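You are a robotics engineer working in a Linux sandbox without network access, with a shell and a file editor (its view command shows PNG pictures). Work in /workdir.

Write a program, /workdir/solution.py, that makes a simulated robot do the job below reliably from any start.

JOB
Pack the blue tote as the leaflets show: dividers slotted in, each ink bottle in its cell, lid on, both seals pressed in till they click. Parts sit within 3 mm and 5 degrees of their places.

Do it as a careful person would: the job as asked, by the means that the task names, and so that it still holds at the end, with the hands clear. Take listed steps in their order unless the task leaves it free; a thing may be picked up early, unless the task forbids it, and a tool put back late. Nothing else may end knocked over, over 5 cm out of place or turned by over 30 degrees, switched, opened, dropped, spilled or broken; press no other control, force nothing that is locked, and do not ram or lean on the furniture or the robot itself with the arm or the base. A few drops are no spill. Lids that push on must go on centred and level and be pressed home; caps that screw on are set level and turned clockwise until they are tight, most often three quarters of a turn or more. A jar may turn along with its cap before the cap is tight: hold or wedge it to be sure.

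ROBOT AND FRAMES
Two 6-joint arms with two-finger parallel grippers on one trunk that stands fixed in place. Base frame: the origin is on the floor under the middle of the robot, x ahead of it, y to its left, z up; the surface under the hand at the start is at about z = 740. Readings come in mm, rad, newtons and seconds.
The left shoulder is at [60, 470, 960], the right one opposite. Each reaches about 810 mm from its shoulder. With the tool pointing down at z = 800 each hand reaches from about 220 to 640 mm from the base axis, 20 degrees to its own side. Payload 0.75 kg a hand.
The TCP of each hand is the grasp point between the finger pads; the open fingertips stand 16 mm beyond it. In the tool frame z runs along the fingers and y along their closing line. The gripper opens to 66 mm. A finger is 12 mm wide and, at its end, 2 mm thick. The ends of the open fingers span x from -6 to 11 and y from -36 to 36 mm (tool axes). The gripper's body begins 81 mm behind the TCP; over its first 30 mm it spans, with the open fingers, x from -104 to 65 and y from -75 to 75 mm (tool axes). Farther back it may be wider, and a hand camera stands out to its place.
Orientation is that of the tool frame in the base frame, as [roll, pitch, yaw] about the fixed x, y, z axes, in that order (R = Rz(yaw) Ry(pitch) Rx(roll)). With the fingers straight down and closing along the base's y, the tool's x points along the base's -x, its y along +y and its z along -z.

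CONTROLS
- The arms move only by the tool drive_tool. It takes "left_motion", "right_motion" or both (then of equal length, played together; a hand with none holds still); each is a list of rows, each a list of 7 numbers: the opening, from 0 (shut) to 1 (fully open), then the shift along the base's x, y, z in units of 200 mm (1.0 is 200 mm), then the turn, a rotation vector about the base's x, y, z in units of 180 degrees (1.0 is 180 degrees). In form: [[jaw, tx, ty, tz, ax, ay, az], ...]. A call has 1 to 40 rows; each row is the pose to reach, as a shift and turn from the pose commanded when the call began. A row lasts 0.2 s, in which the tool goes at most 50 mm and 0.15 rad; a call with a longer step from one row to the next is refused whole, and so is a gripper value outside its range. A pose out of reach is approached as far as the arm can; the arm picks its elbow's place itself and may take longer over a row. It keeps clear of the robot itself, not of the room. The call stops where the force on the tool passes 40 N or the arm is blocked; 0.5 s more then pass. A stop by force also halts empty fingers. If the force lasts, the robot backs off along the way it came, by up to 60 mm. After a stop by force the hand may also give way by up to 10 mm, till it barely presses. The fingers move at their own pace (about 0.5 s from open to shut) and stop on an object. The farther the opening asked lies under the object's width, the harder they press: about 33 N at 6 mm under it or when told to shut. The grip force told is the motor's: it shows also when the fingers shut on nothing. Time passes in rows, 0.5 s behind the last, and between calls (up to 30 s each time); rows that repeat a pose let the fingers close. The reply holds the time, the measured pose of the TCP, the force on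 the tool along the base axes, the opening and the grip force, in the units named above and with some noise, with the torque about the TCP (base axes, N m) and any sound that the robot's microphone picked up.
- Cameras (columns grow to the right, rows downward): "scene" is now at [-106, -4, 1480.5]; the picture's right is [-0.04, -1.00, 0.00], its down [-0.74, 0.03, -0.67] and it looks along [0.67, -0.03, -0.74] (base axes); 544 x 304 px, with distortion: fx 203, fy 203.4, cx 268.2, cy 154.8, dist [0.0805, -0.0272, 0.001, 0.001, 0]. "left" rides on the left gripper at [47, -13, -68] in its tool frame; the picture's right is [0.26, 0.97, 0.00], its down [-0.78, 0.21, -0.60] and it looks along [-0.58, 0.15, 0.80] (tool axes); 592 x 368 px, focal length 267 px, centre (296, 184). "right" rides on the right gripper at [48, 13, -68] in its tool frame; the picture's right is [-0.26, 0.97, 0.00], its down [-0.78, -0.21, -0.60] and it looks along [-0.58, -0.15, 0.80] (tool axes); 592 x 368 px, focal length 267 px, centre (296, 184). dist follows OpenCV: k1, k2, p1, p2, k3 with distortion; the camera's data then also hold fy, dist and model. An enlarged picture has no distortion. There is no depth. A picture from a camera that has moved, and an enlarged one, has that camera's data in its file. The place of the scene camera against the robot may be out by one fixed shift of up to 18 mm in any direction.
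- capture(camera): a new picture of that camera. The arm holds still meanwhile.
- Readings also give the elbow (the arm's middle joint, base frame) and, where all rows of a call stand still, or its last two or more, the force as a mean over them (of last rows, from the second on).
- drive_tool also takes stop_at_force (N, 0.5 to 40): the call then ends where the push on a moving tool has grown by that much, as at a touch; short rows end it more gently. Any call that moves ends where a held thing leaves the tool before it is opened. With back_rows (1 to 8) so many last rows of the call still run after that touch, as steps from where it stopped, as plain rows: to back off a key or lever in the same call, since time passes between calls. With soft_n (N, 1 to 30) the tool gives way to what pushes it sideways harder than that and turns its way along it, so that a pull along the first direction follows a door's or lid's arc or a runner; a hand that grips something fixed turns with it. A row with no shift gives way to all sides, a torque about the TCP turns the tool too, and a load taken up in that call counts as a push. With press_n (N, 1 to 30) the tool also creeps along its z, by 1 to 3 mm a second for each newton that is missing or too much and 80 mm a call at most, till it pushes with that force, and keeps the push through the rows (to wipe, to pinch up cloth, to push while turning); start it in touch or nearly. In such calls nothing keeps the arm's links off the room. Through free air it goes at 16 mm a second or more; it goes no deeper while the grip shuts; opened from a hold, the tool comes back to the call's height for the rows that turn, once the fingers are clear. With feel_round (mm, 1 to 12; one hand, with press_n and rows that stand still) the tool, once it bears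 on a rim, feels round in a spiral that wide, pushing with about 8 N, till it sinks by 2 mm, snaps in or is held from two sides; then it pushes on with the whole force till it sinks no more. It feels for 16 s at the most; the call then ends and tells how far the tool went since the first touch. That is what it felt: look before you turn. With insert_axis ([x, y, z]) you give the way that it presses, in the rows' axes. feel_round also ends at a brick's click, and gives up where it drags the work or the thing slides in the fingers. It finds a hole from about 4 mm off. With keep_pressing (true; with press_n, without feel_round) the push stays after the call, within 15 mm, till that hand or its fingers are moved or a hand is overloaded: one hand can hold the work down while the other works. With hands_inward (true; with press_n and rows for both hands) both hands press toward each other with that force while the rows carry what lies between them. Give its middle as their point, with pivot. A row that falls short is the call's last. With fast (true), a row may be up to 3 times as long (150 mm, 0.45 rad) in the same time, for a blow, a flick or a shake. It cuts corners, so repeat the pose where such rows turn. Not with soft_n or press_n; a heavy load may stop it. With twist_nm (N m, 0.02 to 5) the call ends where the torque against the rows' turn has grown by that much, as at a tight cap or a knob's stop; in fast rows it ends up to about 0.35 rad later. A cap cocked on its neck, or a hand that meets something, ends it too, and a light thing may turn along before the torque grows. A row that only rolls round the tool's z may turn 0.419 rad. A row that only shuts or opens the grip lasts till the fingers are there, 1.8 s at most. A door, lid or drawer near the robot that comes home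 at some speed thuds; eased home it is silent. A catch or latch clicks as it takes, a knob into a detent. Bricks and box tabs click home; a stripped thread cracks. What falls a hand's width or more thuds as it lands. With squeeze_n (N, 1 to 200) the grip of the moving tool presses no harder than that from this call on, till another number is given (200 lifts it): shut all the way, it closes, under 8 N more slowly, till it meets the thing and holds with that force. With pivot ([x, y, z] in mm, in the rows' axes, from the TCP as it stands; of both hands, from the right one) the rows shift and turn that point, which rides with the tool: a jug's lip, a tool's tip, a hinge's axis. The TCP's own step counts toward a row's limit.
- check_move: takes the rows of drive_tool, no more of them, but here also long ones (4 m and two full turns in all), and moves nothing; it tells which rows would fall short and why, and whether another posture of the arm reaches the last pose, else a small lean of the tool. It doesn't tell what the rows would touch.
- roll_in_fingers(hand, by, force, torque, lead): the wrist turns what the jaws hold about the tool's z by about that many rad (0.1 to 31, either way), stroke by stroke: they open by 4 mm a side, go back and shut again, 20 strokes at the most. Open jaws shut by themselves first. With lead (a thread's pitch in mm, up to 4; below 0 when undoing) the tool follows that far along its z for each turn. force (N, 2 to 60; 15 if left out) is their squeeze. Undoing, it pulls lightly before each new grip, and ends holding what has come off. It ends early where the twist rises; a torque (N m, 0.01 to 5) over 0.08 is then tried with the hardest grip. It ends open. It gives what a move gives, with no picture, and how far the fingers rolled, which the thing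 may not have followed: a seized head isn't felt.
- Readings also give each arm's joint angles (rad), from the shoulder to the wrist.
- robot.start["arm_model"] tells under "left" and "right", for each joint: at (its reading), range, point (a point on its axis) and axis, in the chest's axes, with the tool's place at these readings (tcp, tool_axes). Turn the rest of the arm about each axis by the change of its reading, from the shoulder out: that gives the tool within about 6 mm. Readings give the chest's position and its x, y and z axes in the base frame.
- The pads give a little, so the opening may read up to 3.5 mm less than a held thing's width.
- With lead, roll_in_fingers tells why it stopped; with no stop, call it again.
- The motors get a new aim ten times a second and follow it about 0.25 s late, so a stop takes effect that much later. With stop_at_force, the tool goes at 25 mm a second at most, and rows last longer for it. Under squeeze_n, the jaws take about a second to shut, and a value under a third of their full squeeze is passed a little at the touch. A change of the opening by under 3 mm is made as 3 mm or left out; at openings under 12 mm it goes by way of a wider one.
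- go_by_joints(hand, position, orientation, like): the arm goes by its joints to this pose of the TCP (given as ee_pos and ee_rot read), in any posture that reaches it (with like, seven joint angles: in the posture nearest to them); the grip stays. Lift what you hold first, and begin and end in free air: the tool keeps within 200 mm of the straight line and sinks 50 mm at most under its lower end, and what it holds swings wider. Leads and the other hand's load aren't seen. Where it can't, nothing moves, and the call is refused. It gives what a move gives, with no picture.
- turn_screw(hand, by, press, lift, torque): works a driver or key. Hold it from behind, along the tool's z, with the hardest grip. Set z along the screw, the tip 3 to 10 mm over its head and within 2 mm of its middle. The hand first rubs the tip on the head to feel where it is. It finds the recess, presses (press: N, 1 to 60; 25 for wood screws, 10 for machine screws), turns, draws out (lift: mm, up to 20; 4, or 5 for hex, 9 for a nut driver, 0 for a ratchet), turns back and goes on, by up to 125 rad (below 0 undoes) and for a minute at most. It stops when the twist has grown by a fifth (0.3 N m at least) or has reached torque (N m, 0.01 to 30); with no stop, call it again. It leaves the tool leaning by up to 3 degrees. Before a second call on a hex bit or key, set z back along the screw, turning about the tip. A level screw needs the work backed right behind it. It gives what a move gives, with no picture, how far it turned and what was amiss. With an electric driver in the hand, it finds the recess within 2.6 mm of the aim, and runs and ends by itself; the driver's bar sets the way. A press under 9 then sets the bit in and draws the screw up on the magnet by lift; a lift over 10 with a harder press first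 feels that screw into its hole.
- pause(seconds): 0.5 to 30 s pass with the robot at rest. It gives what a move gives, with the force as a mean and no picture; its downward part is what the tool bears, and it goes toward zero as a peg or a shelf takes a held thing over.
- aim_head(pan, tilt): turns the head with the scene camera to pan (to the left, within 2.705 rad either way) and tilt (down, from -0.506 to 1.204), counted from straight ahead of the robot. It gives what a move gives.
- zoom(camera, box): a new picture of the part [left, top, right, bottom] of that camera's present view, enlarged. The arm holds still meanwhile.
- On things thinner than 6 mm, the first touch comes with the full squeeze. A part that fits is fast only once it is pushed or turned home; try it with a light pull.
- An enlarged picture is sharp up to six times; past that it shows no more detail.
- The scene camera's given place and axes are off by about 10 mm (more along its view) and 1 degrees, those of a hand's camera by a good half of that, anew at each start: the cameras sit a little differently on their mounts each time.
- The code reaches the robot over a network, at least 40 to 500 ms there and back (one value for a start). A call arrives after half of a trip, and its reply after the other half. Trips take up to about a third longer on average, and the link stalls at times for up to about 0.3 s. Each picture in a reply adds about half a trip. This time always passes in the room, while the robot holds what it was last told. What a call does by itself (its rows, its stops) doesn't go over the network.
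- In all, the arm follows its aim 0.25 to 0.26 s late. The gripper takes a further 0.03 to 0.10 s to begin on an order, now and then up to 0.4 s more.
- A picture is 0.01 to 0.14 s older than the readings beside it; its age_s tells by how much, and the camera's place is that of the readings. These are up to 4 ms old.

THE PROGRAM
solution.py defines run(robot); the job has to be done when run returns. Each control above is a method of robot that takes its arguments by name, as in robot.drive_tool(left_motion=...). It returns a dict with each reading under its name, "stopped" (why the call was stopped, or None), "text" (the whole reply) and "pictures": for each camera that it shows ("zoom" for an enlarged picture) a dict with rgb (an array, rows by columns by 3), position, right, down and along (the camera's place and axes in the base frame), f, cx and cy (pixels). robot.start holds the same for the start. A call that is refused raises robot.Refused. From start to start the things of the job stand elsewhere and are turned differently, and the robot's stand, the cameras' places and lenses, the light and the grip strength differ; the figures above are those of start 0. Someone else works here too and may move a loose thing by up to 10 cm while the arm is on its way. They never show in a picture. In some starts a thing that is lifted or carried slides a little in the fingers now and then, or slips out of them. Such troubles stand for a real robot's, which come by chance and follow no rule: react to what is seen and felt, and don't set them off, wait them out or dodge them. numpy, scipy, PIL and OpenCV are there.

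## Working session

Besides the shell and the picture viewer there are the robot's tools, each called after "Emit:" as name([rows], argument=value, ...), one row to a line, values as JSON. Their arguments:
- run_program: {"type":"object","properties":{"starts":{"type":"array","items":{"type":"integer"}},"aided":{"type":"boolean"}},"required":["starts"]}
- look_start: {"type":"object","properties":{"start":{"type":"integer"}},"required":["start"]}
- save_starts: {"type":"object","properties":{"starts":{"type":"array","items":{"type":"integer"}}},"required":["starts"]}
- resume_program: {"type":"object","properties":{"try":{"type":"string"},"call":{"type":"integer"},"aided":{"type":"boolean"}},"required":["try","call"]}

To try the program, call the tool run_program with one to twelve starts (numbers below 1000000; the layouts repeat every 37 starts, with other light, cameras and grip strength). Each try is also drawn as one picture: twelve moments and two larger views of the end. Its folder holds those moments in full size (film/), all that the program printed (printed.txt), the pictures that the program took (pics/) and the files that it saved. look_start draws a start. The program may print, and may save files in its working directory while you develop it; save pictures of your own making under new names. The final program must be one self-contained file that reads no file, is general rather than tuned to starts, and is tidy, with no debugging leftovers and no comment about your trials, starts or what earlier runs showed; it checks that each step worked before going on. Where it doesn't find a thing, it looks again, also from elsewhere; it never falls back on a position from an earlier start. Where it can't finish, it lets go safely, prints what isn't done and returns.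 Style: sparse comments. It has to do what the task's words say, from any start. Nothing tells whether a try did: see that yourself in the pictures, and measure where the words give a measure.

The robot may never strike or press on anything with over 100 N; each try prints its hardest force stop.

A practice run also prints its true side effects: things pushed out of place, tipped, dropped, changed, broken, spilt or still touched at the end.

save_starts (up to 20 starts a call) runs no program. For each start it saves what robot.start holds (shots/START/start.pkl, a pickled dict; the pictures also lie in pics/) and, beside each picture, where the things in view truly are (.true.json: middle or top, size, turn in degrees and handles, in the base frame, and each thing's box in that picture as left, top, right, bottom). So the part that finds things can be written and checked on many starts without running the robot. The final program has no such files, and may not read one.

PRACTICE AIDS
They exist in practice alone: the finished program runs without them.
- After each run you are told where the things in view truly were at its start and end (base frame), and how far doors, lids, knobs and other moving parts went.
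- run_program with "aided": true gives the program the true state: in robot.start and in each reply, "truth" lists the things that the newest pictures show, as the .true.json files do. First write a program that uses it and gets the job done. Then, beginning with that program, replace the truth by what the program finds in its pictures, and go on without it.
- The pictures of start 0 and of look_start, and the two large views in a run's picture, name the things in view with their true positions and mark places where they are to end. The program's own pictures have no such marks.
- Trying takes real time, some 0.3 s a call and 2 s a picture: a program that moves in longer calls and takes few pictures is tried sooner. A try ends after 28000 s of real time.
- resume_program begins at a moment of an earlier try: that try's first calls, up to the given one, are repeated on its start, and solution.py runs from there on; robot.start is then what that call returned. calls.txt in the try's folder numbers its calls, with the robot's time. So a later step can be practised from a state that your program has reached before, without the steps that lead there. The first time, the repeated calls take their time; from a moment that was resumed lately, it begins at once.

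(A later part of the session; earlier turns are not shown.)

```bash
cd /workdir; cat src/e_plan.py
```

```text
# ---------------------------------------------------------------- planning

MAP_X, MAP_Y = np.arange(200, 800, 2.0), np.arange(-760, 760, 2.0)
MAP = np.stack(np.meshgrid(MAP_X, MAP_Y, [TABLE], indexing="ij"), -1)[:, :, 0]
CELLS = {(x, y): colour for y, row in ((-32.5, ("green", "yellow", "black", "red")), (32.5, ("red", "black", "yellow", "green")))
         for x, colour in zip((96.5, 32, -32, -96.5), row)}
STEPS = [[(LONG, flat(0, 0, 0, FLOOR))],
         [(SHORT, flat(x, 0, np.pi / 2, FLOOR)) for x in (0, PITCH, -PITCH)],
         [(BOTTLE[colour], flat(x, y, 0, FLOOR)) for (x, y), colour in CELLS.items()],
         [(LID, flat(0, 0, 0, RIM - 8))],
         [(SEAL, flat(x, 0, 0, RIM - 12)) for x in (HOLE, -HOLE)]]
PLACES = [(step, shape, at) for step, places in enumerate(STEPS) for shape, at in places]
STAGE = (0, 0, 1, 2, 2)
LYING = {SEAL: pose((16, 0, 9), ry(-np.pi / 2)), **{b: pose((30, 0, 26), ry(-np.pi / 2)) for b in BOTTLE.values()}}
REGRASP, DRAG, MISSING = 4.0, 5.0, 14.0


class Thing:
    """Things of one group move together; place numbers the place in the tote that a packed one has."""

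    def __init__(self, shape, where, group=None):
        self.shape, self.pose, self.name, self.place, self.failures = shape, where, shape.name, None, 0
        self.group = shape if shape in (TOTE, RACK) else group


class Relief:
    """The height of everything round some places on a 1 mm grid, grown by several margins."""

    def __init__(self, things, poses):
        places = np.reshape(poses, (-1, 4, 4))[:, :2, 3]
        self.origin = np.maximum(places.min(0) - 220, (130, -850)).round()
        self.size = np.maximum(np.minimum(places.max(0) + 220, (850, 850)) - self.origin, 1).astype(int)
        height = np.full(self.size, 10 * TABLE, np.int16)
        for P in sorted((apply(t.pose, s.corners) for t in things for s in t.shape.solids), key=lambda P: P[:, 2].max()):
            corners = np.round((P[:, :2] - self.origin)[:, ::-1] * 8).astype(np.int32)
            cv2.fillConvexPoly(height, cv2.convexHull(corners), int(10 * P[:, 2].max()), shift=3)
        self.grown = {}
        for margin in range(1, 17):
            height = cv2.dilate(height, cv2.getStructuringElement(cv2.MORPH_CROSS if margin % 2 else cv2.MORPH_RECT, (3, 3)))
            if margin in (1, 2, 4, 8, 16):
                self.grown[margin] = height.ravel()

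    def rise(self, T, points, *margins):
        """How far points that ride on each pose must be raised to keep each margin."""
        T = (pose(np.r_[0.5 - self.origin, 0]) @ T)[:, :3].astype(np.float32)
        P = (T.reshape(-1, 4) @ np.c_[points, np.ones(len(points))].T.astype(np.float32)).reshape(len(T), 3, len(points))
        i, j = (np.clip(P[:, k].astype(np.int32), 0, self.size[k] - 1) for k in (0, 1))
        cells, level = i * int(self.size[1]) + j, (10 * P[:, 2]).astype(np.int16)
        return np.array([(self.grown[m].take(cells) - level).max(1) / 10 + m for m in margins])

    def crowding(self, T, opening):
        """How tight each tool pose is: 0 is roomy, infinite touches."""
        cost = np.zeros(len(T))
        for points, margins, weights in zip(hand_skin(round(opening)), ((1, 2, 4), (4, 8, 16)), ((0.8, 0.3), (1.2, 0.3))):
            for rows in np.array_split(np.flatnonzero(cost < np.inf), len(T) // 100 + 1):
                tight = self.rise(T[rows], points, *margins) > 0
                cost[rows] += np.where(tight[0], np.inf, weights @ tight[1:])
        return cost


@functools.lru_cache(None)
def hand_skin(opening):
    """Points on the fingers' ends and on the rest of the gripper."""
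    solids = gripper(opening).solids
    ends = np.vstack([s.skin(4) for s in solids[-4::2]])
    rest = np.vstack([s.skin(11) for s in solids])
    return ends[ends[:, 2] > -32], rest[(rest[:, 2] < -40) & ((rest[:, 2] > -140) | (rest[:, 2] < -190))]


class Grip:
    """Where the tool stands in a thing's frame when the pads, at depth, close on the point."""

    def __init__(self, point, depth, width, tilt, roll=0.0, bearing=0.0, cost=0.0, final=True):
        R = leaning(bearing, tilt * DEG, roll)
        self.pose, self.width, self.cost, self.final = pose(point - R @ [3, 0, depth], R), width, cost, final


@functools.lru_cache(None)
def grips(shape):
    rolls, tilts = (0, np.pi), range(-45, 46, 9)
    if shape is SEAL:
        found = [Grip((0, 0, 25), 10.5, 18, t, r, cost=(t - 45) ** 2 / 900) for t in (35, 40, 45, 52, 60, 75, 90) for r in rolls]
        found += [Grip((0, 0, 25), 10.5, 18, t, r, cost=1, final=False) for t in (105, 120, 135) for r in rolls]
        found += [Grip((0, 0, 16), 10, 32, 90, r, cost=2, final=False) for r in (np.pi / 2, -np.pi / 2)]
    elif shape is LID:
        found = [Grip((x, 0, 25), 8, 14.6, t, cost=(t / 40) ** 2 + abs(x) / 12) for x in (0, -15, 15) for t in tilts]
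    elif shape is TOTE:
        found = [Grip((x, y, 80), 5, 8, t, cost=(t / 50) ** 2 + abs(x) / 50) for x in (0, -32, 32, -64, 64, -96, 96)
                 for y in (67, -67) for t in tilts]
    elif shape in (LONG, SHORT):
        found = [Grip((s * x, 0, 45), 3, 4, t, cost=(t / 40) ** 2 + (x / 70) ** 2) for s in (1, -1) for t in tilts
                 for x in ((16, 42, 88) if shape is LONG else (18, 26, 38))]
    else:
        found = [Grip((0, 0, 65.5), 8, 30, t, r, cost=(t / 45) ** 2) for t in (0, 9, 17, 24, 31, 40, 50, 60, 70) for r in rolls]
    return [g for g in found
            if min(s.distance(apply(g.pose, hand_skin(round(g.width + 8))[1])).min() for s in shape.solids) > 3]


class Access:
    """What it costs each hand to hold a shape by each grip, at poses that differ only in place and yaw."""

    def __init__(self, shape, poses, lift=0.0, final=False):
        self.grips, self.poses = grips(shape), np.array(poses)
        ways = [(g, S @ grip.pose) for g, grip in enumerate(self.grips) if grip.final or not final for S in shape.turns]
        ways = [(g, G) for g, G in ways if abs(self.poses[0, 2] @ G[:, 1]) < 0.13 and self.poses[0, 2] @ G[:, 2] < 0.01]
        self.grip, self.ways = np.array([g for g, G in ways], int), np.reshape([G for g, G in ways], (-1, 4, 4))
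        T = (self.poses[:, None] @ self.ways).reshape(-1, 4, 4)
        cost = [np.maximum(strain(hand, T), 0.7 * strain(hand, shifted(T, lift * Z))) for hand in HANDS]
        self.cost = np.reshape(cost, (2, len(poses), len(ways))) + [self.grips[g].cost / 2 for g in self.grip]

    def crowd(self, relief, rows=(0,), most=6.0):
        widths = np.array([self.grips[g].width for g in self.grip])
        for width in set(widths):
            p, w = np.nonzero((self.cost[:, rows].min(0) < most) & (widths == width))
            p = np.array(rows)[p]
            self.cost[:, p, w] += relief.crowding(self.poses[p] @ self.ways[w], width + 8)
        self.cost[self.cost >= most] = np.inf
        return self

    def table(self):
        """The least cost by pose, hand and grip."""
        return np.stack([self.cost[:, :, self.grip == g].min(2, initial=np.inf).T for g in range(len(self.grips))], -1)

    def way(self, p, h, g):
        return self.ways[np.argmin(np.where(self.grip == g, self.cost[h, p], np.inf))]


class Move:
    """One hand takes a thing by the tool pose take and leaves it at goal by the tool pose leave, both in its frame."""

    def __init__(self, thing, source, target, p=0, place=None):
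        total = source.table()[0] + target.table()[p]
        h, g = np.unravel_index(total.argmin(), total.shape)
        self.thing, self.place, self.cost, self.hand, self.width = thing, place, total[h, g], HANDS[h], source.grips[g].width
        if self.cost < np.inf:
            self.take, self.leave, self.goal = source.way(0, h, g), target.way(p, h, g), target.poses[p]


class Table:
    """How far each map cell lies from the edges of the free top, and what stands fixed round it."""

    def __init__(self, inland, far):
        self.inland = inland
        leaflets = Solid([(x, y, z) for x, z in ((far, 700), (far + 40, 1000), (far + 200, 700)) for y in (-800, 800)])
        self.fixtures = [Thing(TRUNK, np.eye(4)), Thing(Shape("leaflets", None, [leaflets]), pose((25, 0, 0)))]

    def margin(self, P):
        i, j = (np.clip((P[..., k] - axis[0]) // 2, 0, len(axis) - 1).astype(int) for k, axis in enumerate((MAP_X, MAP_Y)))
        return self.inland[i, j]


def lift_of(shape):
    return 35.0 if shape in (LID, SEAL, TOTE) else 95.0


@functools.lru_cache(None)
def snugness(k):
    """For place k: tool poses in the tote's frame, their grips, and how tight they are in the packed tote."""
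    step, shape, at = PLACES[k]
    T = flat(450, 0, np.pi / 2)
    inside = [Thing(s, T @ a) for i, (n, s, a) in enumerate(PLACES) if n <= step and i != k]
    access = Access(shape, [T @ at], final=True)
    return Relief([Thing(TOTE, T)] + inside, T @ at).crowding(T @ at @ access.ways, access.grips[0].width + 8)


class Planner:
    """Chooses the next move for the things as they stand."""

    def __init__(self, things, table):
        self.things, self.table = things, table
        self.tote = next(t for t in things if t.shape is TOTE)
        self.loose = [t for t in things if t.place is None and t.shape not in (TOTE, RACK, HOLDER)]
        self.todo = [k for k in range(len(PLACES)) if all(t.place != k for t in things)]
        self.now = [k for k in self.todo if PLACES[k][0] == PLACES[self.todo[0]][0]]
        self.sources = {}

    def relief(self, poses, without, totes=()):
        return Relief([t for t in self.things + self.table.fixtures if t not in without] + [Thing(TOTE, T) for T in totes], poses)

    def source(self, thing):
        if thing not in self.sources:
            self.sources[thing] = Access(thing.shape, [thing.pose], 35).crowd(self.relief(thing.pose, [thing]))
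        return self.sources[thing]

    def rests(self, thing, keep_off=()):
        """Free poses on the table."""
        shape = thing.shape
        step, yaws = (20, 1) if shape in BOTTLE.values() else (35, 8)
        base = LYING[shape] if shape is SEAL else np.eye(4)
        poses = np.array([flat(x, y, yaw) @ base for x in np.arange(250, 660, step) for y in np.arange(-600, 600, step)
                          for yaw in np.arange(yaws) * 2 * np.pi / yaws / (2 if shape is LID else 1)])
        poses = poses[self.table.margin(poses[:, :3, 3]) > min(shape.radius, 60) + 35]
        relief = self.relief(poses, [thing], keep_off)
        points = shape.skin[::3]
        points = apply(inv(base), apply(base, points) * [1, 1, 0] + 17 * Z)
        return poses[relief.rise(poses, points, 16)[0] < 0]

    def stopover(self, thing, onward, keep_off=(), bound=np.inf):
        """The move to the free pose from which the onward cost, by hand and grip, is least."""
        poses, source = self.rests(thing, keep_off), self.source(thing)
        if not len(poses) or source.table().min() == np.inf:
            return None
        rest = Access(thing.shape, poses, 35)
        later = self.relief(poses, [thing], keep_off[-1:])
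        trip = np.linalg.norm(poses[:, :2, 3] - thing.pose[:2, 3], axis=1) / 600
        total = lambda t: (t + source.table()).min((1, 2)) + (t + onward).min((1, 2)) + trip + REGRASP
        hope, best = total(rest.table()), None
        for rows in np.array_split(np.argsort(hope), len(poses) // 16 + 1)[:25]:
            if hope[rows[0]] >= bound - 0.5:
                break
            cost = total(rest.crowd(later, rows).table())[rows]
            if cost.min() < bound:
                bound, best = cost.min(), Move(thing, source, rest, rows[cost.argmin()])
                best.cost = bound
        return best

    def pack(self):
        """The cheapest move of the present step: straight into the tote, or to a stopover."""
        relief = self.relief(self.tote.pose @ np.array([PLACES[k][2] for k in self.now]), [])
        targets = {k: Access(PLACES[k][1], [self.tote.pose @ PLACES[k][2]], lift_of(PLACES[k][1]), True).crowd(relief) for k in self.now}
        pairs = [(t, k, targets[k]) for k in self.now for t in self.loose if t.shape is PLACES[k][1]]
        best = min((Move(t, self.source(t), target, place=k) for t, k, target in pairs), key=lambda m: m.cost, default=None)
        best = best if best and best.cost < np.inf else None
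        for t, k, target in sorted(pairs, key=lambda p: self.source(p[0]).table().min() + p[2].table().min()):
            bound = best.cost - 1 if best else np.inf
            if self.source(t).table().min() + target.table().min() + REGRASP < bound and t.shape not in (LONG, SHORT):
                best = self.stopover(t, target.table(), bound=bound) or best
        return best

    def berths(self):
        """Poses for the tote, the present one first, with what the rest of the job would cost at each."""
        x0, y0, yaw0 = *self.tote.pose[:2, 3], yaw_of(self.tote.pose)
        poses = np.array([self.tote.pose] + [flat(x, y, yaw0 + wrap(yaw - yaw0, np.pi)) for yaw in np.array([90, 82, 98]) * DEG
                                             for x in np.arange(450, max(x0, 560) + 10, 10) for y in np.arange(-240, 170, 20)])
        reach = {t: Access(t.shape, [t.pose], 35).table()[0] for t in self.loose}
        stages, doable = np.zeros((3, len(poses))), np.zeros(len(poses), bool)
        for k in self.todo:
            step, shape, at = PLACES[k]
            target = Access(shape, poses @ at, lift_of(shape), True)
            target.cost += snugness(k)
            table = target.table()
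            cost = table.min((1, 2)) + REGRASP + 1 + (np.inf if shape in (LONG, SHORT) else 0)
            for t in self.loose:
                if t.shape is shape:
                    cost = np.minimum(cost, (table + reach[t]).min((1, 2)))
            stages[STAGE[step]] += np.minimum(cost, MISSING * (3 if step > 2 else 1))
            doable |= (cost < MISSING) & (k in self.now)
        cost = np.zeros(len(poses))
        for stage in range(2, STAGE[PLACES[self.now[0]][0]], -1):
            cost = np.minimum(cost + stages[stage], (cost + stages[stage]).min() + DRAG + 3 * stage)
        return poses, np.where(doable, cost + stages[STAGE[PLACES[self.now[0]][0]]], np.inf)

    def shift(self):
        """The move that brings the tote to a better pose or clears its way, if there is one."""
        poses, cost = self.berths()
        start, best = self.tote.pose, None
        others = [t for t in self.things if t is not self.tote and t.place is None]
        picks = {t: Access(t.shape, [t.pose], 35) for t in self.loose if t.shape not in (LONG, SHORT)}
        picks = {t: (t.pose @ a.ways)[np.argsort(a.cost.min(0)[0])[:min(40, (a.cost.min(0) < 6).sum())]] for t, a in picks.items()}
        alone = Relief([self.tote], start)
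        shut = lambda T: [t for t in picks if alone.crowding(start @ inv(T) @ picks[t], grips(t.shape)[0].width + 8).min(initial=9) > 3]
        bound = cost[0] + MISSING * len(shut(start))
        cost += DRAG + 0.4 * sum(t.place is not None for t in self.things) + np.linalg.norm(poses[:, :2, 3] - start[:2, 3], axis=1) / 200
        for i in np.argsort(cost):
            if cost[i] >= bound:
                break
            path = line(start, poses[i], 15)
            gaps = {t: min(s.distance(np.vstack([apply(inv(T) @ t.pose, t.shape.skin[::2]) for T in path[-1::-1]])).min()
                           for s in TOTE.solids) for t in others if norm(t.pose[:2, 3] - poses[i, :2, 3]) < 200 + t.shape.radius + 15 * len(path)}
            blockers = [t for t in gaps if gaps[t] < 7]
            total = cost[i] + REGRASP * len(blockers)
            if total >= bound or any(t not in picks or self.source(t).table().min() == np.inf for t in blockers):
                continue
            for t in shut(poses[i]):
                if t not in blockers:
                    free = self.source(t).table().min() < np.inf
                    blockers += [t] * bool(free)
                    total += REGRASP if free else MISSING
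            relief = self.relief(path + [start], [t for t in self.things if t not in others or t in blockers])
            ends = [Access(TOTE, [T], 35) for T in (start, poses[i])]
            both = ends[0].crowd(relief).cost + ends[1].crowd(relief).cost
            ends[0].cost = ends[1].cost = both / 2
            move = Move(self.tote, *ends)
            if total + move.cost / 2 < bound:
                bound, best = total + move.cost / 2, (move, blockers, path)
        if best is None:
            return None
        move, blockers, path = best
        for t in blockers:
            onward = np.min([Access(t.shape, [path[-1] @ at], lift_of(t.shape), True).table()[0] for step, shape, at in PLACES if shape is t.shape], 0)
            aside = self.stopover(t, np.minimum(onward, REGRASP + 1), path)
            if aside:
                return aside
        return None if blockers else move

    def next(self):
        covered = any(t.shape is LID and t.place is not None for t in self.things)
        return (None if covered else self.shift()) or self.pack()
```

```bash
cd /workdir; cat src/f_room.py
```

```text
# ---------------------------------------------------------------- the table and what is on it

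SLOTS = [(LONG, flat(0, 36, 0, 8))] + [(SHORT, flat(x, y, 0, 8)) for x, y in ((-78, 0), (78, 0), (-78, -36), (78, -36))]
# For each kind of thing: how many there are, and the heights, half size and roundness of the patch that it shows.
KINDS = {TOTE: (1, [50], (135, 100), False), RACK: (1, [25], (150, 60), False), LID: (1, [12], (162, 70), False),
         HOLDER: (1, [18], (48, 19), False), **{BOTTLE[c]: (2, [42, 52, 64], (22, 22), True) for c in ("green", "yellow", "red")},
         BOTTLE["black"]: (2, [12, 30, 46, 62], (22, 22), True), SEAL: (2, [10], (11, 11), True)}
FOREARM = Shape("link", None, [block((0, 300), (-35, 35), (-35, 35))])


class Room:
    """Knows the arms, the cameras and the things, and looks at them."""

    def __init__(self, robot):
        self.robot, self.rig = robot, Rig(robot.start)
        self.arms = {hand: Arm(robot, hand) for hand in HANDS}
        self.things, self.casts, self.tote, self.held, self.last, self.table = [], {}, None, {}, None, None
        self.frames = {hand: robot.start["pictures"][hand] for hand in HANDS}

    def rest_joints(self, hand):
        return inverse(hand, pose((300, -500 * SIDE[hand], 1050), leaning(0, 0)))

    def bodies(self, camera):
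        for hand, (thing, grip) in self.held.items():
            thing.pose = self.arms[hand].tool() @ inv(grip)
        found = [(t, t.shape, t.pose) for t in self.things] + [("trunk", TRUNK, np.eye(4))]
        for hand, arm in self.arms.items():
            elbow, wrist, T = links(hand, arm.q + arm.offset)
            found.append((hand, gripper(round(arm.width), hand == camera), T))
            if hand != camera:
                along = unit(wrist - elbow)
                across = unit(np.cross(Z, along))
                found.append((hand, FOREARM, pose(elbow, np.c_[along, across, np.cross(along, across)])))
        return found

    def snap(self, camera, points=None):
        """A picture; with points, an enlarged one that holds them."""
        whole = self.frames[camera]
        size = np.array(whole["rgb"].shape[1::-1])
        if points is None:
            picture = self.robot.capture(camera=camera)["pictures"][camera]
        else:
            C = apply(inv(self.rig.camera(camera, self.arms[camera].q if camera in HANDS else None)), points)
            uv = C[:, :2] / np.maximum(C[:, 2:], 20)
            if whole.get("dist") is not None:
                r2 = (uv ** 2).sum(1, keepdims=True)
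                uv = uv * (1 + whole["dist"][0] * r2 + whole["dist"][1] * r2 ** 2)
            uv = uv * whole["f"] + [whole["cx"], whole["cy"]]
            half = size * np.clip(0.55 * (np.ptp(uv, axis=0) / size).max(), 1 / 12, 0.499)
            middle = np.clip((uv.min(0) + uv.max(0)) / 2, half, size - half)
            box = [float(v) for v in np.r_[middle - half, middle + half]]
            picture = self.robot.zoom(camera=camera, box=box)["pictures"]["zoom"]
        view = View(picture, camera, self.arms[camera].q if camera in HANDS else None)
        view.pose, view.bodies = self.rig.camera(camera, view.q), self.bodies(camera)
        self.balance(view)
        return view

    def balance(self, view):
        """The camera's colour cast and the picture's brightness, told by the bare table."""
        casts = self.casts.setdefault(view.camera, [])
        P = MAP[40:240:5, 130:630:5].reshape(-1, 3)
        P = P[view.inside(view.project(P))]
        P = P[~view.covered(P, grow=8)]
        if len(P) > 40:
            rgb = lookup(cv2.blur(view.rgb, (3, 3)), view.project(P)[None])[0]
            hue, middle = chroma(rgb), TABLE_HUE + (np.median(casts, 0) if casts else 0)
            for width in (0.25, 0.15, 0.1, 0.08):
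                bare = np.linalg.norm(hue - middle, axis=1) < width
                middle = np.median(hue[bare], 0) if bare.any() else middle
            if bare.mean() > 0.3:
                view.level = np.median(rgb[bare, 0])
                if bare.sum() > 150:
                    casts.append(middle - TABLE_HUE)
        if casts:
            view.cast = np.median(casts, 0).astype(np.float32)

    def overview(self):
        return [self.snap("scene", [(x, y + 330 * s, TABLE + 30) for x in (260, 700) for y in (-330, 300)]) for s in (1, -1)]

    def plan_view(self, views, colour, heights):
        """How much each map cell, taken at these heights, shows the colour where no known body accounts for it."""
        total, count = np.zeros((2,) + MAP.shape[:2], np.float32)
        for view in views:
            shown = np.maximum(view.member(colour), view.member("grey") if colour == "black" else 0)
            for owner, shape, T in [b for b in view.bodies if isinstance(b[0], str)] + [(t, t.shape, t.pose) for t in self.things]:
                if shape.colour == colour or colour in ("grey", "black"):
                    for solid in shape.solids:
                        view.blot(shown, apply(T, solid.corners))
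            for height in heights:
                uv = view.project(MAP + height * Z)
                total += lookup(shown, uv) * view.inside(uv)
                count += view.inside(uv)
        return total / np.maximum(count, 1)

    def measure_table(self, views):
        """The part of the table that lies before the leaflets."""
        bare = cv2.morphologyEx((self.plan_view(views, "table", [0]) > 0.3).astype(np.uint8), cv2.MORPH_OPEN, np.ones((7, 7)))
        parts = cv2.connectedComponents(bare)[1]
        central = np.bincount(parts[MAP_X < 680][:, np.abs(MAP_Y) < 430].ravel())
        bare = np.isin(parts, 1 + np.flatnonzero(central[1:] > 1500))
        area = cv2.fillConvexPoly(np.zeros(bare.shape, np.uint8), cv2.convexHull(np.argwhere(bare)[:, ::-1].astype(np.int32)), 1)
        far = max(660, np.percentile((bare * MAP_X[:, None]).max(0)[np.abs(MAP_Y) < 300], 70))
        area[MAP_X > far] = 0
        self.table = Table(2 * cv2.distanceTransform(np.pad(area, 1), cv2.DIST_L2, 3)[1:-1, 1:-1], far)

    def spots(self, views, colour, heights, half, round_=False, most=5):
        """Likely places (x, y, yaw) of a patch of this colour and half size."""
        shown = self.plan_view(views, colour, heights)
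        n = int(norm(half) / 2) + 22
        grid = 2.0 * np.stack(np.mgrid[-n:n + 1, -n:n + 1], -1)
        yaws, scores = [0.0] if round_ else np.arange(30) * np.pi / 30, []
        for yaw in yaws:
            local = np.abs(grid @ rz(yaw)[:2, :2])
            out = np.linalg.norm(local, axis=2) - half[0] if round_ else (local - half).max(2)
            core, halo = out < 0, (out > 14) & (out < 32)
            scores.append(cv2.filter2D(shown, -1, (core / core.sum() - 0.6 * halo / halo.sum()).astype(np.float32)))
        scores = np.array(scores)
        best, found = scores.max(0), []
        best[self.table.inland < 0.6 * min(half) if self.table else MAP_X > 700] = 0
        while len(found) < most and best.max() > 0.15:
            i, j = np.unravel_index(best.argmax(), best.shape)
            found.append((MAP_X[i], MAP_Y[j], yaws[scores[:, i, j].argmax()]))
            best[np.linalg.norm(MAP - MAP[i, j], axis=2) < max(22, 1.6 * min(half))] = 0
        return found

    def begin(self):
        for hand, arm in self.arms.items():
            arm.home(self.rest_joints(hand))
        self.robot.aim_head(pan=0.0, tilt=0.85)
        self.frames["scene"] = self.robot.capture(camera="scene")["pictures"]["scene"]
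        self.rig.head = camera_of(self.frames["scene"])
        for x, y, yaw in self.spots(self.overview(), "blue", *KINDS[TOTE][1:], most=2):
            self.rig.anchor = flat(x, y, wrap(yaw - np.pi / 2, np.pi) + np.pi / 2)
            self.tote = Thing(TOTE, self.rig.anchor)
            if self.rig.learn(self.snap("scene", apply(self.rig.anchor, TOTE.corners * 1.3)), self.tote):
                self.things.append(self.tote)
                return
        raise Trouble("the tote is not to be seen")

    def lookout(self, hand, target, R, distance):
        """The tool pose that has the target in the open part of the hand camera's picture."""
        return pose(target - R @ apply(self.rig.lens(hand), distance * unit([0, -0.33, 1])), R)

    def calibrate(self, hand):
        arm, rig, rng = self.arms[hand], self.rig, np.random.default_rng(1)
        target, home = apply(rig.tote(), RIM * Z), bearing_of(hand, rig.tote()[:3, 3])
        T = np.array([self.lookout(hand, target, leaning(home + b, t, r), d)
                      for b, t, r, d in rng.uniform((-1, 0, -1.7, 270), (1, 1.1, 1.7, 430), (500, 4))])
        T = T[(strain(hand, T) < 2.2) & (T[:, 2, 3] > TABLE + 200) & (T[:, 1, 3] * SIDE[hand] < 120)][:60]
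        choices = [(q, rig.slopes(hand, q, False)[1]) for q in inverses(hand, T)[0]]
        noise, views, spare = spread(0.5, 0.5, 0.6, 0.15, 0.12, 0.08), [], max(0, len(choices) - 14)
        while len(choices) > spare and len(views) < 7:
            worth = [np.linalg.slogdet(J @ rig.doubt @ J.T + noise)[1] - 0.5 * np.abs(q - arm.q).max() for q, J in choices]
            arm.jaw = OPEN if len(views) < 4 else 44
            arm.swing(choices.pop(int(np.argmax(worth)))[0], pace=40)
            view = self.snap(hand)
            if rig.learn(view, self.tote):
                views.append((view, round(arm.width)))
        fingers = 0
        for view, width in views:
            view.pose = rig.camera(hand, view.q)
            fingers += rig.learn(view, Thing(gripper(width), None))
        if len(views) < 5 or fingers < 2:
            raise Trouble(f"the {hand} arm could not be calibrated")
        arm.jaw = OPEN
        arm.swing(self.rest_joints(hand), pace=40)
        for name, each in self.arms.items():
            each.offset = rig.offset(name)
        self.tote.pose = rig.tote()

    def bulk(self, arm):
        """Points on the gripper and its load, and the things that they have to clear."""
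        points, load = np.vstack(hand_skin(round(max(arm.jaw, arm.width))))[::3], None
        if arm.hand in self.held:
            load, grip = self.held[arm.hand]
            points = np.vstack([points, apply(inv(grip), load.shape.skin)])
        return points, [t for t in self.things if t is not load] + self.table.fixtures

    def above(self, arm, T, margin=8):
        """The lowest tool pose over T that is clear of everything."""
        points, things = self.bulk(arm)
        return shifted(T, max(0, Relief(things, T).rise(T[None], points, margin).max()) * Z)

    def travel(self, arm, goal, pace=35.0):
        """Takes the tool to the goal, high enough to clear everything on the way."""
        if arm.adrift:
            arm.home(arm.q)
        hand, start = arm.hand, arm.tool()
        points, things = self.bulk(arm)
        relief = Relief(things, [flat(x, y, 0) for x in (0, 900) for y in (-900, 900)])
        lows = [apply(T, points)[:, 2].min() for T in (start, goal)]
        far = norm((start - goal)[:2, 3]) > 150
        for level in np.arange(TABLE + RIM + 8 if far else min(lows), 1100, 12):
            a, b = (arm.joints(within_reach(hand, shifted(T, (level - low) * Z)) if level > low else T) for T, low in zip((start, goal), lows))
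            T = np.array([forward(hand, q + arm.offset) for q in np.linspace(a, b, int(np.abs(b - a).max() / 0.04) + 2)])
            if relief.rise(T, points, 16).max() <= 0:
                break
        stops = [q for q, low in zip((a, b), lows) if level > low + 1]
        must(arm.swing(*stops, arm.joints(goal), pace=pace), "the arm was stopped")

    def rest(self, hand):
        arm = self.arms[hand]
        if np.abs(arm.q - self.rest_joints(hand)).max() > 0.05:
            self.travel(arm, forward(hand, self.rest_joints(hand) + arm.offset), 45)

    def vantage(self, hand, points, choices, but=None):
        """Of (tool pose, cost) choices, the best one from which the hand's camera sees the points."""
        T, cost = np.array([c[0] for c in choices]), np.array([c[1] for c in choices])
        cost = cost + strain(hand, T)
        T, cost = T[cost < np.inf], cost[cost < np.inf]
        if not len(T):
            return None
        cost += np.where(Relief(self.things + self.table.fixtures, T).rise(T, np.vstack(hand_skin(OPEN))[::3], 16)[0] < 0, 0, np.inf)
        for other, arm in self.arms.items():
            if other != hand:
                body = np.linspace(arm.tool()[:3, 3], links(other, arm.q)[1], 4)
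                apart = [np.linalg.norm(T[:, None, :3, 3] - back * T[:, None, :3, 2] - body, axis=2).min(1) for back in (0, 100, 200)]
                cost[np.min(apart, 0) < 210] = np.inf
        view, best, bound = View(self.frames[hand], hand), None, np.inf
        still = [b for b in self.bodies(hand) if b[0] != hand]
        for i in np.argsort(cost)[:40]:
            if cost[i] >= bound:
                break
            view.pose, view.bodies = T[i] @ self.rig.lens(hand), still + [(hand, gripper(round(self.arms[hand].jaw), True), T[i])]
            seen = (view.inside(view.project(points), 8) & ~view.covered(points, but)).mean()
            if cost[i] + 8 * (1 - seen) < bound and seen > 0.3:
                best, bound = T[i], cost[i] + 8 * (1 - seen)
        return best

    def find(self, shape):
        return [t for t in self.things if t.shape is shape]

    def top(self):
        """The tote, or its lid once that is on."""
        return next((t for t in self.find(LID) if t.place is not None), self.tote)

    def shove(self, thing, T):
        step = T @ inv(thing.pose)
        for t in {thing} | {t for t in self.things if thing.group and t.group is thing.group}:
            t.pose = step @ t.pose

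    def refit(self, thing, views, doubt):
        """Fits the thing near its pose, and moves it there if it is really seen."""
        fit = Fit(thing.shape, thing.pose, doubt, views, thing)
        if fit.share < 0.45 or fit.count < 14 or not self.coverage(thing, fit.pose, views) > 0.22:
            return None
        if thing in self.things:
            self.shove(thing, fit.pose)
        thing.pose = fit.pose
        return fit

    @staticmethod
    def coverage(thing, T, views, least=1):
        """How much of the thing's visible surface, at the pose T, has its colour."""
        P, shown = apply(T, thing.shape.core), []
        for view in views:
            seen = view.inside(view.project(P)) & ~view.covered(P, thing)
            if seen.any():
                shown += list(lookup(view.member(thing.shape.colour), view.project(P[seen])[None])[0])
        return np.mean(shown) if len(shown) >= least else np.nan

    def close_up(self, thing, camera="scene", margin=12):
        corners = thing.shape.corners
        return self.snap(camera, apply(thing.pose, corners + margin * np.sign(corners - thing.shape.middle)))

    def stirred(self, thing, views):
        """Whether the picture has changed where the thing stands."""
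        P, changes = apply(thing.pose, thing.shape.skin), []
        for old, new in zip(self.last, views):
            seen = new.inside(new.project(P)) & ~new.covered(P, thing) & ~old.covered(P, thing)
            if seen.any():
                a, b = (lookup(cv2.blur(v.rgb, (3, 3)), new.project(P[seen])[None])[0] / v.level for v in (old, new))
                changes += list(np.abs(a - b).max(1) > 0.1 + 0.15 * np.minimum(a, b).max(1))
        return len(changes) > 0.25 * len(P) and np.mean(changes) > 0.15

    def lacking(self):
        counts = {**{shape: kind[0] for shape, kind in KINDS.items()}, LONG: 1, SHORT: 3}
        return [shape for shape, n in counts.items() if sum(t.shape is shape for t in self.things) < n]

    def examine(self, shape, guesses, mm, deg, camera):
        """Looks closely at a likely place; gives the guesses that fit, with their scores."""
        view, found = self.close_up(Thing(shape, guesses[0]), camera, 25), []
        for T in guesses:
            thing = Thing(shape, T)
            fit = self.refit(thing, [view], resting(thing, mm, deg)) and self.refit(thing, [view], resting(thing, 2, 3))
            if fit:
                found.append((fit.share + self.coverage(thing, thing.pose, [view]), thing))
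        return found

    def adopt(self, found):
        for score, thing in sorted(found, key=lambda f: -f[0]):
            core = apply(thing.pose, thing.shape.core)
            taken = max((np.mean(s.distance(apply(inv(t.pose), core)) < 0) for t in self.things for s in t.shape.solids), default=0)
            if score > 0.85 and taken < 0.1 and thing.shape in self.lacking():
                if thing.shape is TOTE:
                    self.things.append(self.tote)
                    turned = wrap(yaw_of(thing.pose) - yaw_of(self.tote.pose))
                    self.shove(self.tote, thing.pose @ TOTE.turns[int(abs(turned) > np.pi / 2)])
                else:
                    self.things.append(thing)

    def seek(self, views):
        """Looks in these views for whatever is not known."""
        camera = views[0].camera
        for shape in self.lacking():
            for view in views:
                view.bodies = self.bodies(camera)
            found = []
            if shape in KINDS:
                for x, y, yaw in self.spots(views, shape.colour, *KINDS[shape][1:]):
                    if shape is SEAL:
                        found += self.examine(shape, [flat(x, y, a) @ LYING[SEAL] for a in np.arange(8) * np.pi / 4], 5, 16, camera)
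                    else:
                        found += self.examine(shape, [flat(x, y, wrap(yaw + np.pi / 2, np.pi) - np.pi / 2)], 11, 4, camera)
                    self.adopt([f for f in found if f[0] > 1.5])
                    if shape not in self.lacking():
                        break
            for rack in self.find(RACK):
                for kind, at in SLOTS:
                    if kind is shape and all(norm((t.pose - rack.pose @ at)[:3, 3]) > 15 for t in self.find(shape)):
                        for score, thing in self.examine(shape, [rack.pose @ at], 2, 1, camera):
                            thing.group = RACK
                            found.append((score, thing))
            self.adopt(found)

    def survey(self):
        """Brings the places of all things up to date."""
        for hand in HANDS:
            self.rest(hand)
        views = self.overview()
        if self.last is None:
            self.measure_table(views)
        held = [thing for thing, grip in self.held.values()]
        for thing in [t for t in self.things if self.last and t not in held and (not t.group or t is self.top() or t.shape is RACK)]:
            if thing is self.top() or thing.failures or self.stirred(thing, views):
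                if not self.refit(thing, [self.close_up(thing)], resting(thing, 5, 3)):
                    self.things = [t for t in self.things if t is not thing and not (thing.shape is RACK and t.group is RACK)]
        self.last = views
        self.seek(views)
```

```bash
cd /workdir; cat src/g_work.py
```

```text
# ---------------------------------------------------------------- handling

MASS = {LONG: 0.03, SHORT: 0.015, LID: 0.15, SEAL: 0.0, TOTE: 0.0, **{b: 0.1 for b in BOTTLE.values()}}
# Heights over its place at which a part is lined up, at which it has found its way in, and from which it may be let go.
ENTRY = {LONG: (65, 44, 14), SHORT: (65, 44, 14), LID: (13, 0, 4), SEAL: (20, 7, 0), **{b: (58, 30, 4) for b in BOTTLE.values()}}


class Packer(Room):
    """Carries out the planner's moves."""

    def visit(self, arm, thing, R):
        """A view of the thing from close by, with the tool turned as nearly like R as may be."""
        P = apply(thing.pose, thing.shape.core)
        P = P[P[:, 2] >= np.median(P[:, 2])]
        upright = unit(np.cross(R[:, 2], -Z)) * np.arccos(np.clip(-R[2, 2], -1, 1))
        near = 130 + 0.7 * thing.shape.radius
        choices = [(self.lookout(arm.hand, P.mean(0), turn(s * upright) @ R, near + d), d / 60 + 2 * s * norm(upright))
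                   for d in (0, 30, 70, 120, 180) for s in (0, 0.35, 0.7, 1)]
        T = self.vantage(arm.hand, P, choices, thing)
        if T is None:
            return self.close_up(thing)
        self.travel(arm, T)
        return self.snap(arm.hand) if thing.shape.radius > 50 else self.close_up(thing, arm.hand)

    def surroundings(self, arm, thing):
        """The hand's and the scene camera's views of the thing and the place below the hand."""
        below = arm.tool()[:3, 3] * [1, 1, 0] + [(x, y, TABLE) for x in (-90, 90) for y in (-130, 130)]
        return [self.snap(arm.hand), self.snap("scene", np.vstack([below, apply(thing.pose, thing.shape.corners)]))]

    def check_near(self, thing, views):
        """Raises Trouble if the thing or a loose neighbour is missing from its place."""
        for t in self.things:
            if t is thing or not t.group and not thing.failures and norm((t.pose - thing.pose)[:2, 3]) < 150 + t.shape.radius:
                must(not self.coverage(t, t.pose, views, len(t.shape.core) / 2) < 0.12, f"the {t.name} is not where it was")

    def grasp(self, move):
        arm, thing = self.arms[move.hand], move.thing
        mark = self.find(RACK)[0] if thing.group is RACK else thing
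        arm.jaw = OPEN
        view = self.visit(arm, thing, (thing.pose @ move.take)[:3, :3])
        must(self.refit(mark, [view], resting(mark, 2.5, 1.5 if mark.group else 3)), f"the {mark.name} is not where it was")
        over = within_reach(arm.hand, self.above(arm, thing.pose @ move.take, 16), 595)
        self.travel(arm, over)
        views = self.surroundings(arm, mark)
        self.check_near(mark, views)
        fit = Fit(mark.shape, mark.pose, resting(mark, 1, 0.5 if mark.group else 2), views[:1], mark)
        must(fit.share > 0.35 or fit.expected < 40, f"the {mark.name} is not where it was")
        if fit.share > 0.7 and fit.count > 30:
            self.shove(mark, fit.pose)
        T = thing.pose @ move.take
        relief = Relief([t for t in self.things if t is not thing] + self.table.fixtures, T)
        arm.grip(move.width + min((20, 14, 9), key=lambda more: relief.crowding(T[None], move.width + more)[0]), 2)
        for height in sorted({self.above(arm, T)[2, 3] - T[2, 3], 12}, reverse=True):
            must(arm.slide(within_reach(arm.hand, shifted(T, height * Z), 597)), "the hand was stopped")
            arm.settle(within_reach(arm.hand, shifted(T, height * Z), 597), 1.0, 3, learn=height > 12)
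        must(arm.slide(T, learn=False), "the hand was stopped")
        must(norm(arm.settle(T, 1.0, 3, learn=False) * [0.7, 0.7, 1]) < 3.5, f"the hand does not get round the {thing.name}")
        grip = inv(thing.pose) @ arm.tool()
        must(-3.5 < arm.grip(0) - move.width < 2.5, f"the {thing.name} is not between the fingers")
        if thing is not self.tote:
            self.held[arm.hand] = thing, move.take @ nudge(gap(move.take, grip) * [1, 0, 1, 0, 1, 0])
            thing.group, arm.load = None, MASS[thing.shape]

    def release(self, arm, width):
        self.held.pop(arm.hand, None)
        arm.load = 0.0
        arm.grip(width + 9)
        self.withdraw(arm)

    def withdraw(self, arm):
        over = within_reach(arm.hand, shifted(self.above(arm, arm.tool(), 8), 3 * Z), 595)
        must(arm.slide(over, 8, learn=False), "the hand was stopped")

    def register(self, views, mark):
        """Corrects the views' poses by a thing whose place is known, as far as they show it."""
        doubt = moved(spread(1.5, 1.5, 1, 0.25, 0.25, 0.4), pose(-mark.shape.middle))
        fits = {view: Fit(mark.shape, mark.pose, doubt, [view], mark) for view in views}
        good = [view for view, fit in fits.items() if fit.share > 0.5 and fit.count > 20]
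        must(good or all(fit.expected < 60 for fit in fits.values()), f"the {mark.name} is not where it was")
        for view in good:
            view.pose = mark.pose @ inv(fits[view].pose) @ view.pose

    def sight(self, arm, mark, error, play=0.3):
        """Measures how the load sits in the fingers, and gives the tool's true pose within the one that is read."""
        thing, grip = self.held[arm.hand]
        views = self.surroundings(arm, mark or thing)
        views[0].pose = arm.tool() @ error @ self.rig.lens(arm.hand)
        if mark:
            self.register(views, mark)
        else:
            self.check_near(thing, views)
        tool = views[0].pose @ inv(self.rig.lens(arm.hand))
        fits = [Fit(thing.shape, tool @ inv(grip), moved(spread(1.5 * p, 0.4, 1.5 * p, 0.6, 2 * p, 0.6), inv(grip)), views, thing) for p in (play, 4)]
        fit = fits[fits[1].share > fits[0].share + 0.12]
        must(fit.share > 0.5 and fit.count > 10, f"the {thing.name} is not seen in the hand")
        self.held[arm.hand] = thing, inv(fit.pose) @ tool
        return inv(arm.tool()) @ tool

    def aim(self, arm, goal, height, error):
        """The pose to be read when the load is at this height over the goal."""
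        return shifted(goal @ self.held[arm.hand][1] @ inv(error), height * Z)

    def bring(self, arm, goal, height, error, free=True):
        """Takes the load to this height over the goal; tells how far above that it stays."""
        T = self.aim(arm, goal, height, error)
        must(arm.slide(T, 4, free and height > 10), "the hand was stopped")
        if free:
            arm.settle(T, 0.6, point=apply(inv(T), goal[:3, 3] + height * Z), learn=height > 10)
        return arm.tool()[2, 3] - T[2, 3]

    def insert(self, arm, goal, mark):
        """Lines the load up over its place and leads it in; tries again if it catches."""
        thing, error = self.held[arm.hand][0], np.eye(4)
        mouth, inside, near = ENTRY[thing.shape]
        loose = thing.shape in BOTTLE.values()
        T = self.aim(arm, goal, 0, error)
        clear = max(mouth, self.above(arm, T)[2, 3] - T[2, 3])
        self.travel(arm, shifted(T, clear * Z), 25)
        for attempt in range(4):
            error = self.sight(arm, mark, error, 1)
            if clear > mouth + 10:
                self.bring(arm, goal, clear, error)
            self.bring(arm, goal, mouth, error)
            error = self.sight(arm, mark, error)
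            self.bring(arm, goal, mouth, error)
            grip = self.held[arm.hand][1]
            if self.bring(arm, goal, inside, error, loose) < 5:
                error = self.sight(arm, mark, error)
                if norm(gap(grip, self.held[arm.hand][1])[3:]) < 3 * DEG:
                    if thing.shape in (LID, SEAL):
                        return self.press(arm, self.aim(arm, goal, 0, error), 35 if thing.shape is SEAL else 15)
                    if self.bring(arm, goal, 2 * loose, error, loose) < near:
                        return
            self.bring(arm, goal, clear, error, False)
        raise Trouble(f"the {thing.name} does not go in")

    def press(self, arm, T, most):
        """Pushes straight down at T, harder step by step, till it clicks."""
        for force in range(0, most + 1, 5):
            arm.load = -force / 9.81
            ran = arm.follow([arm.joints(T)] * 2, learn=False)
            if "click" in arm.text or not ran:
                break
        arm.load = 0.0
        arm.follow([arm.q] * 2, learn=False)

    def seated(self, arm, thing, mark):
        """Looks at a part that was just let go; it counts as packed if it sits in its place."""
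        arm.grip(OPEN, 2)
        views = self.surroundings(arm, mark)
        self.register(views, mark)
        fits = [Fit(thing.shape, thing.pose, moved(spread(p, p, p, p / 2, p / 2, p / 3), pose(-thing.shape.middle)), views, thing) for p in (1.2, 6)]
        fit = fits[fits[1].share > fits[0].share + 0.12]
        miss = apply(fit.pose, thing.shape.middle) - apply(thing.pose, thing.shape.middle)
        if fit.share > 0.5 and (norm(miss) > 2.3 or norm(gap(thing.pose, fit.pose)[3:5]) > 3 * DEG):
            thing.pose = fit.pose
            return False
        return True

    def carry(self, move):
        arm, thing, mark = self.arms[move.hand], move.thing, self.top()
        goal = move.goal @ move.leave @ inv(move.take)
        self.withdraw(arm)
        if move.place is None:
            self.travel(arm, self.above(arm, self.aim(arm, goal, 0, np.eye(4)), 16), 25)
            error = self.sight(arm, None, np.eye(4), 1)
            self.bring(arm, goal, 6, error)
            self.bring(arm, goal, -1, error, False)
        else:
            self.insert(arm, goal, mark)
        thing.pose = goal
        self.release(arm, move.width)
        if move.place is not None:
            must(self.seated(arm, thing, mark), f"the {thing.name} does not sit in its place")
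            thing.place, thing.group = move.place, TOTE
        thing.failures = 0

    def drag(self, move):
        arm = self.arms[move.hand]
        slid = arm.slide(move.goal @ inv(self.tote.pose) @ arm.tool(), 4, learn=False)
        self.shove(self.tote, move.goal if slid else arm.tool() @ inv(move.take))
        self.release(arm, move.width)

    def perform(self, move):
        self.grasp(move)
        return self.drag(move) if move.thing is self.tote else self.carry(move)
```

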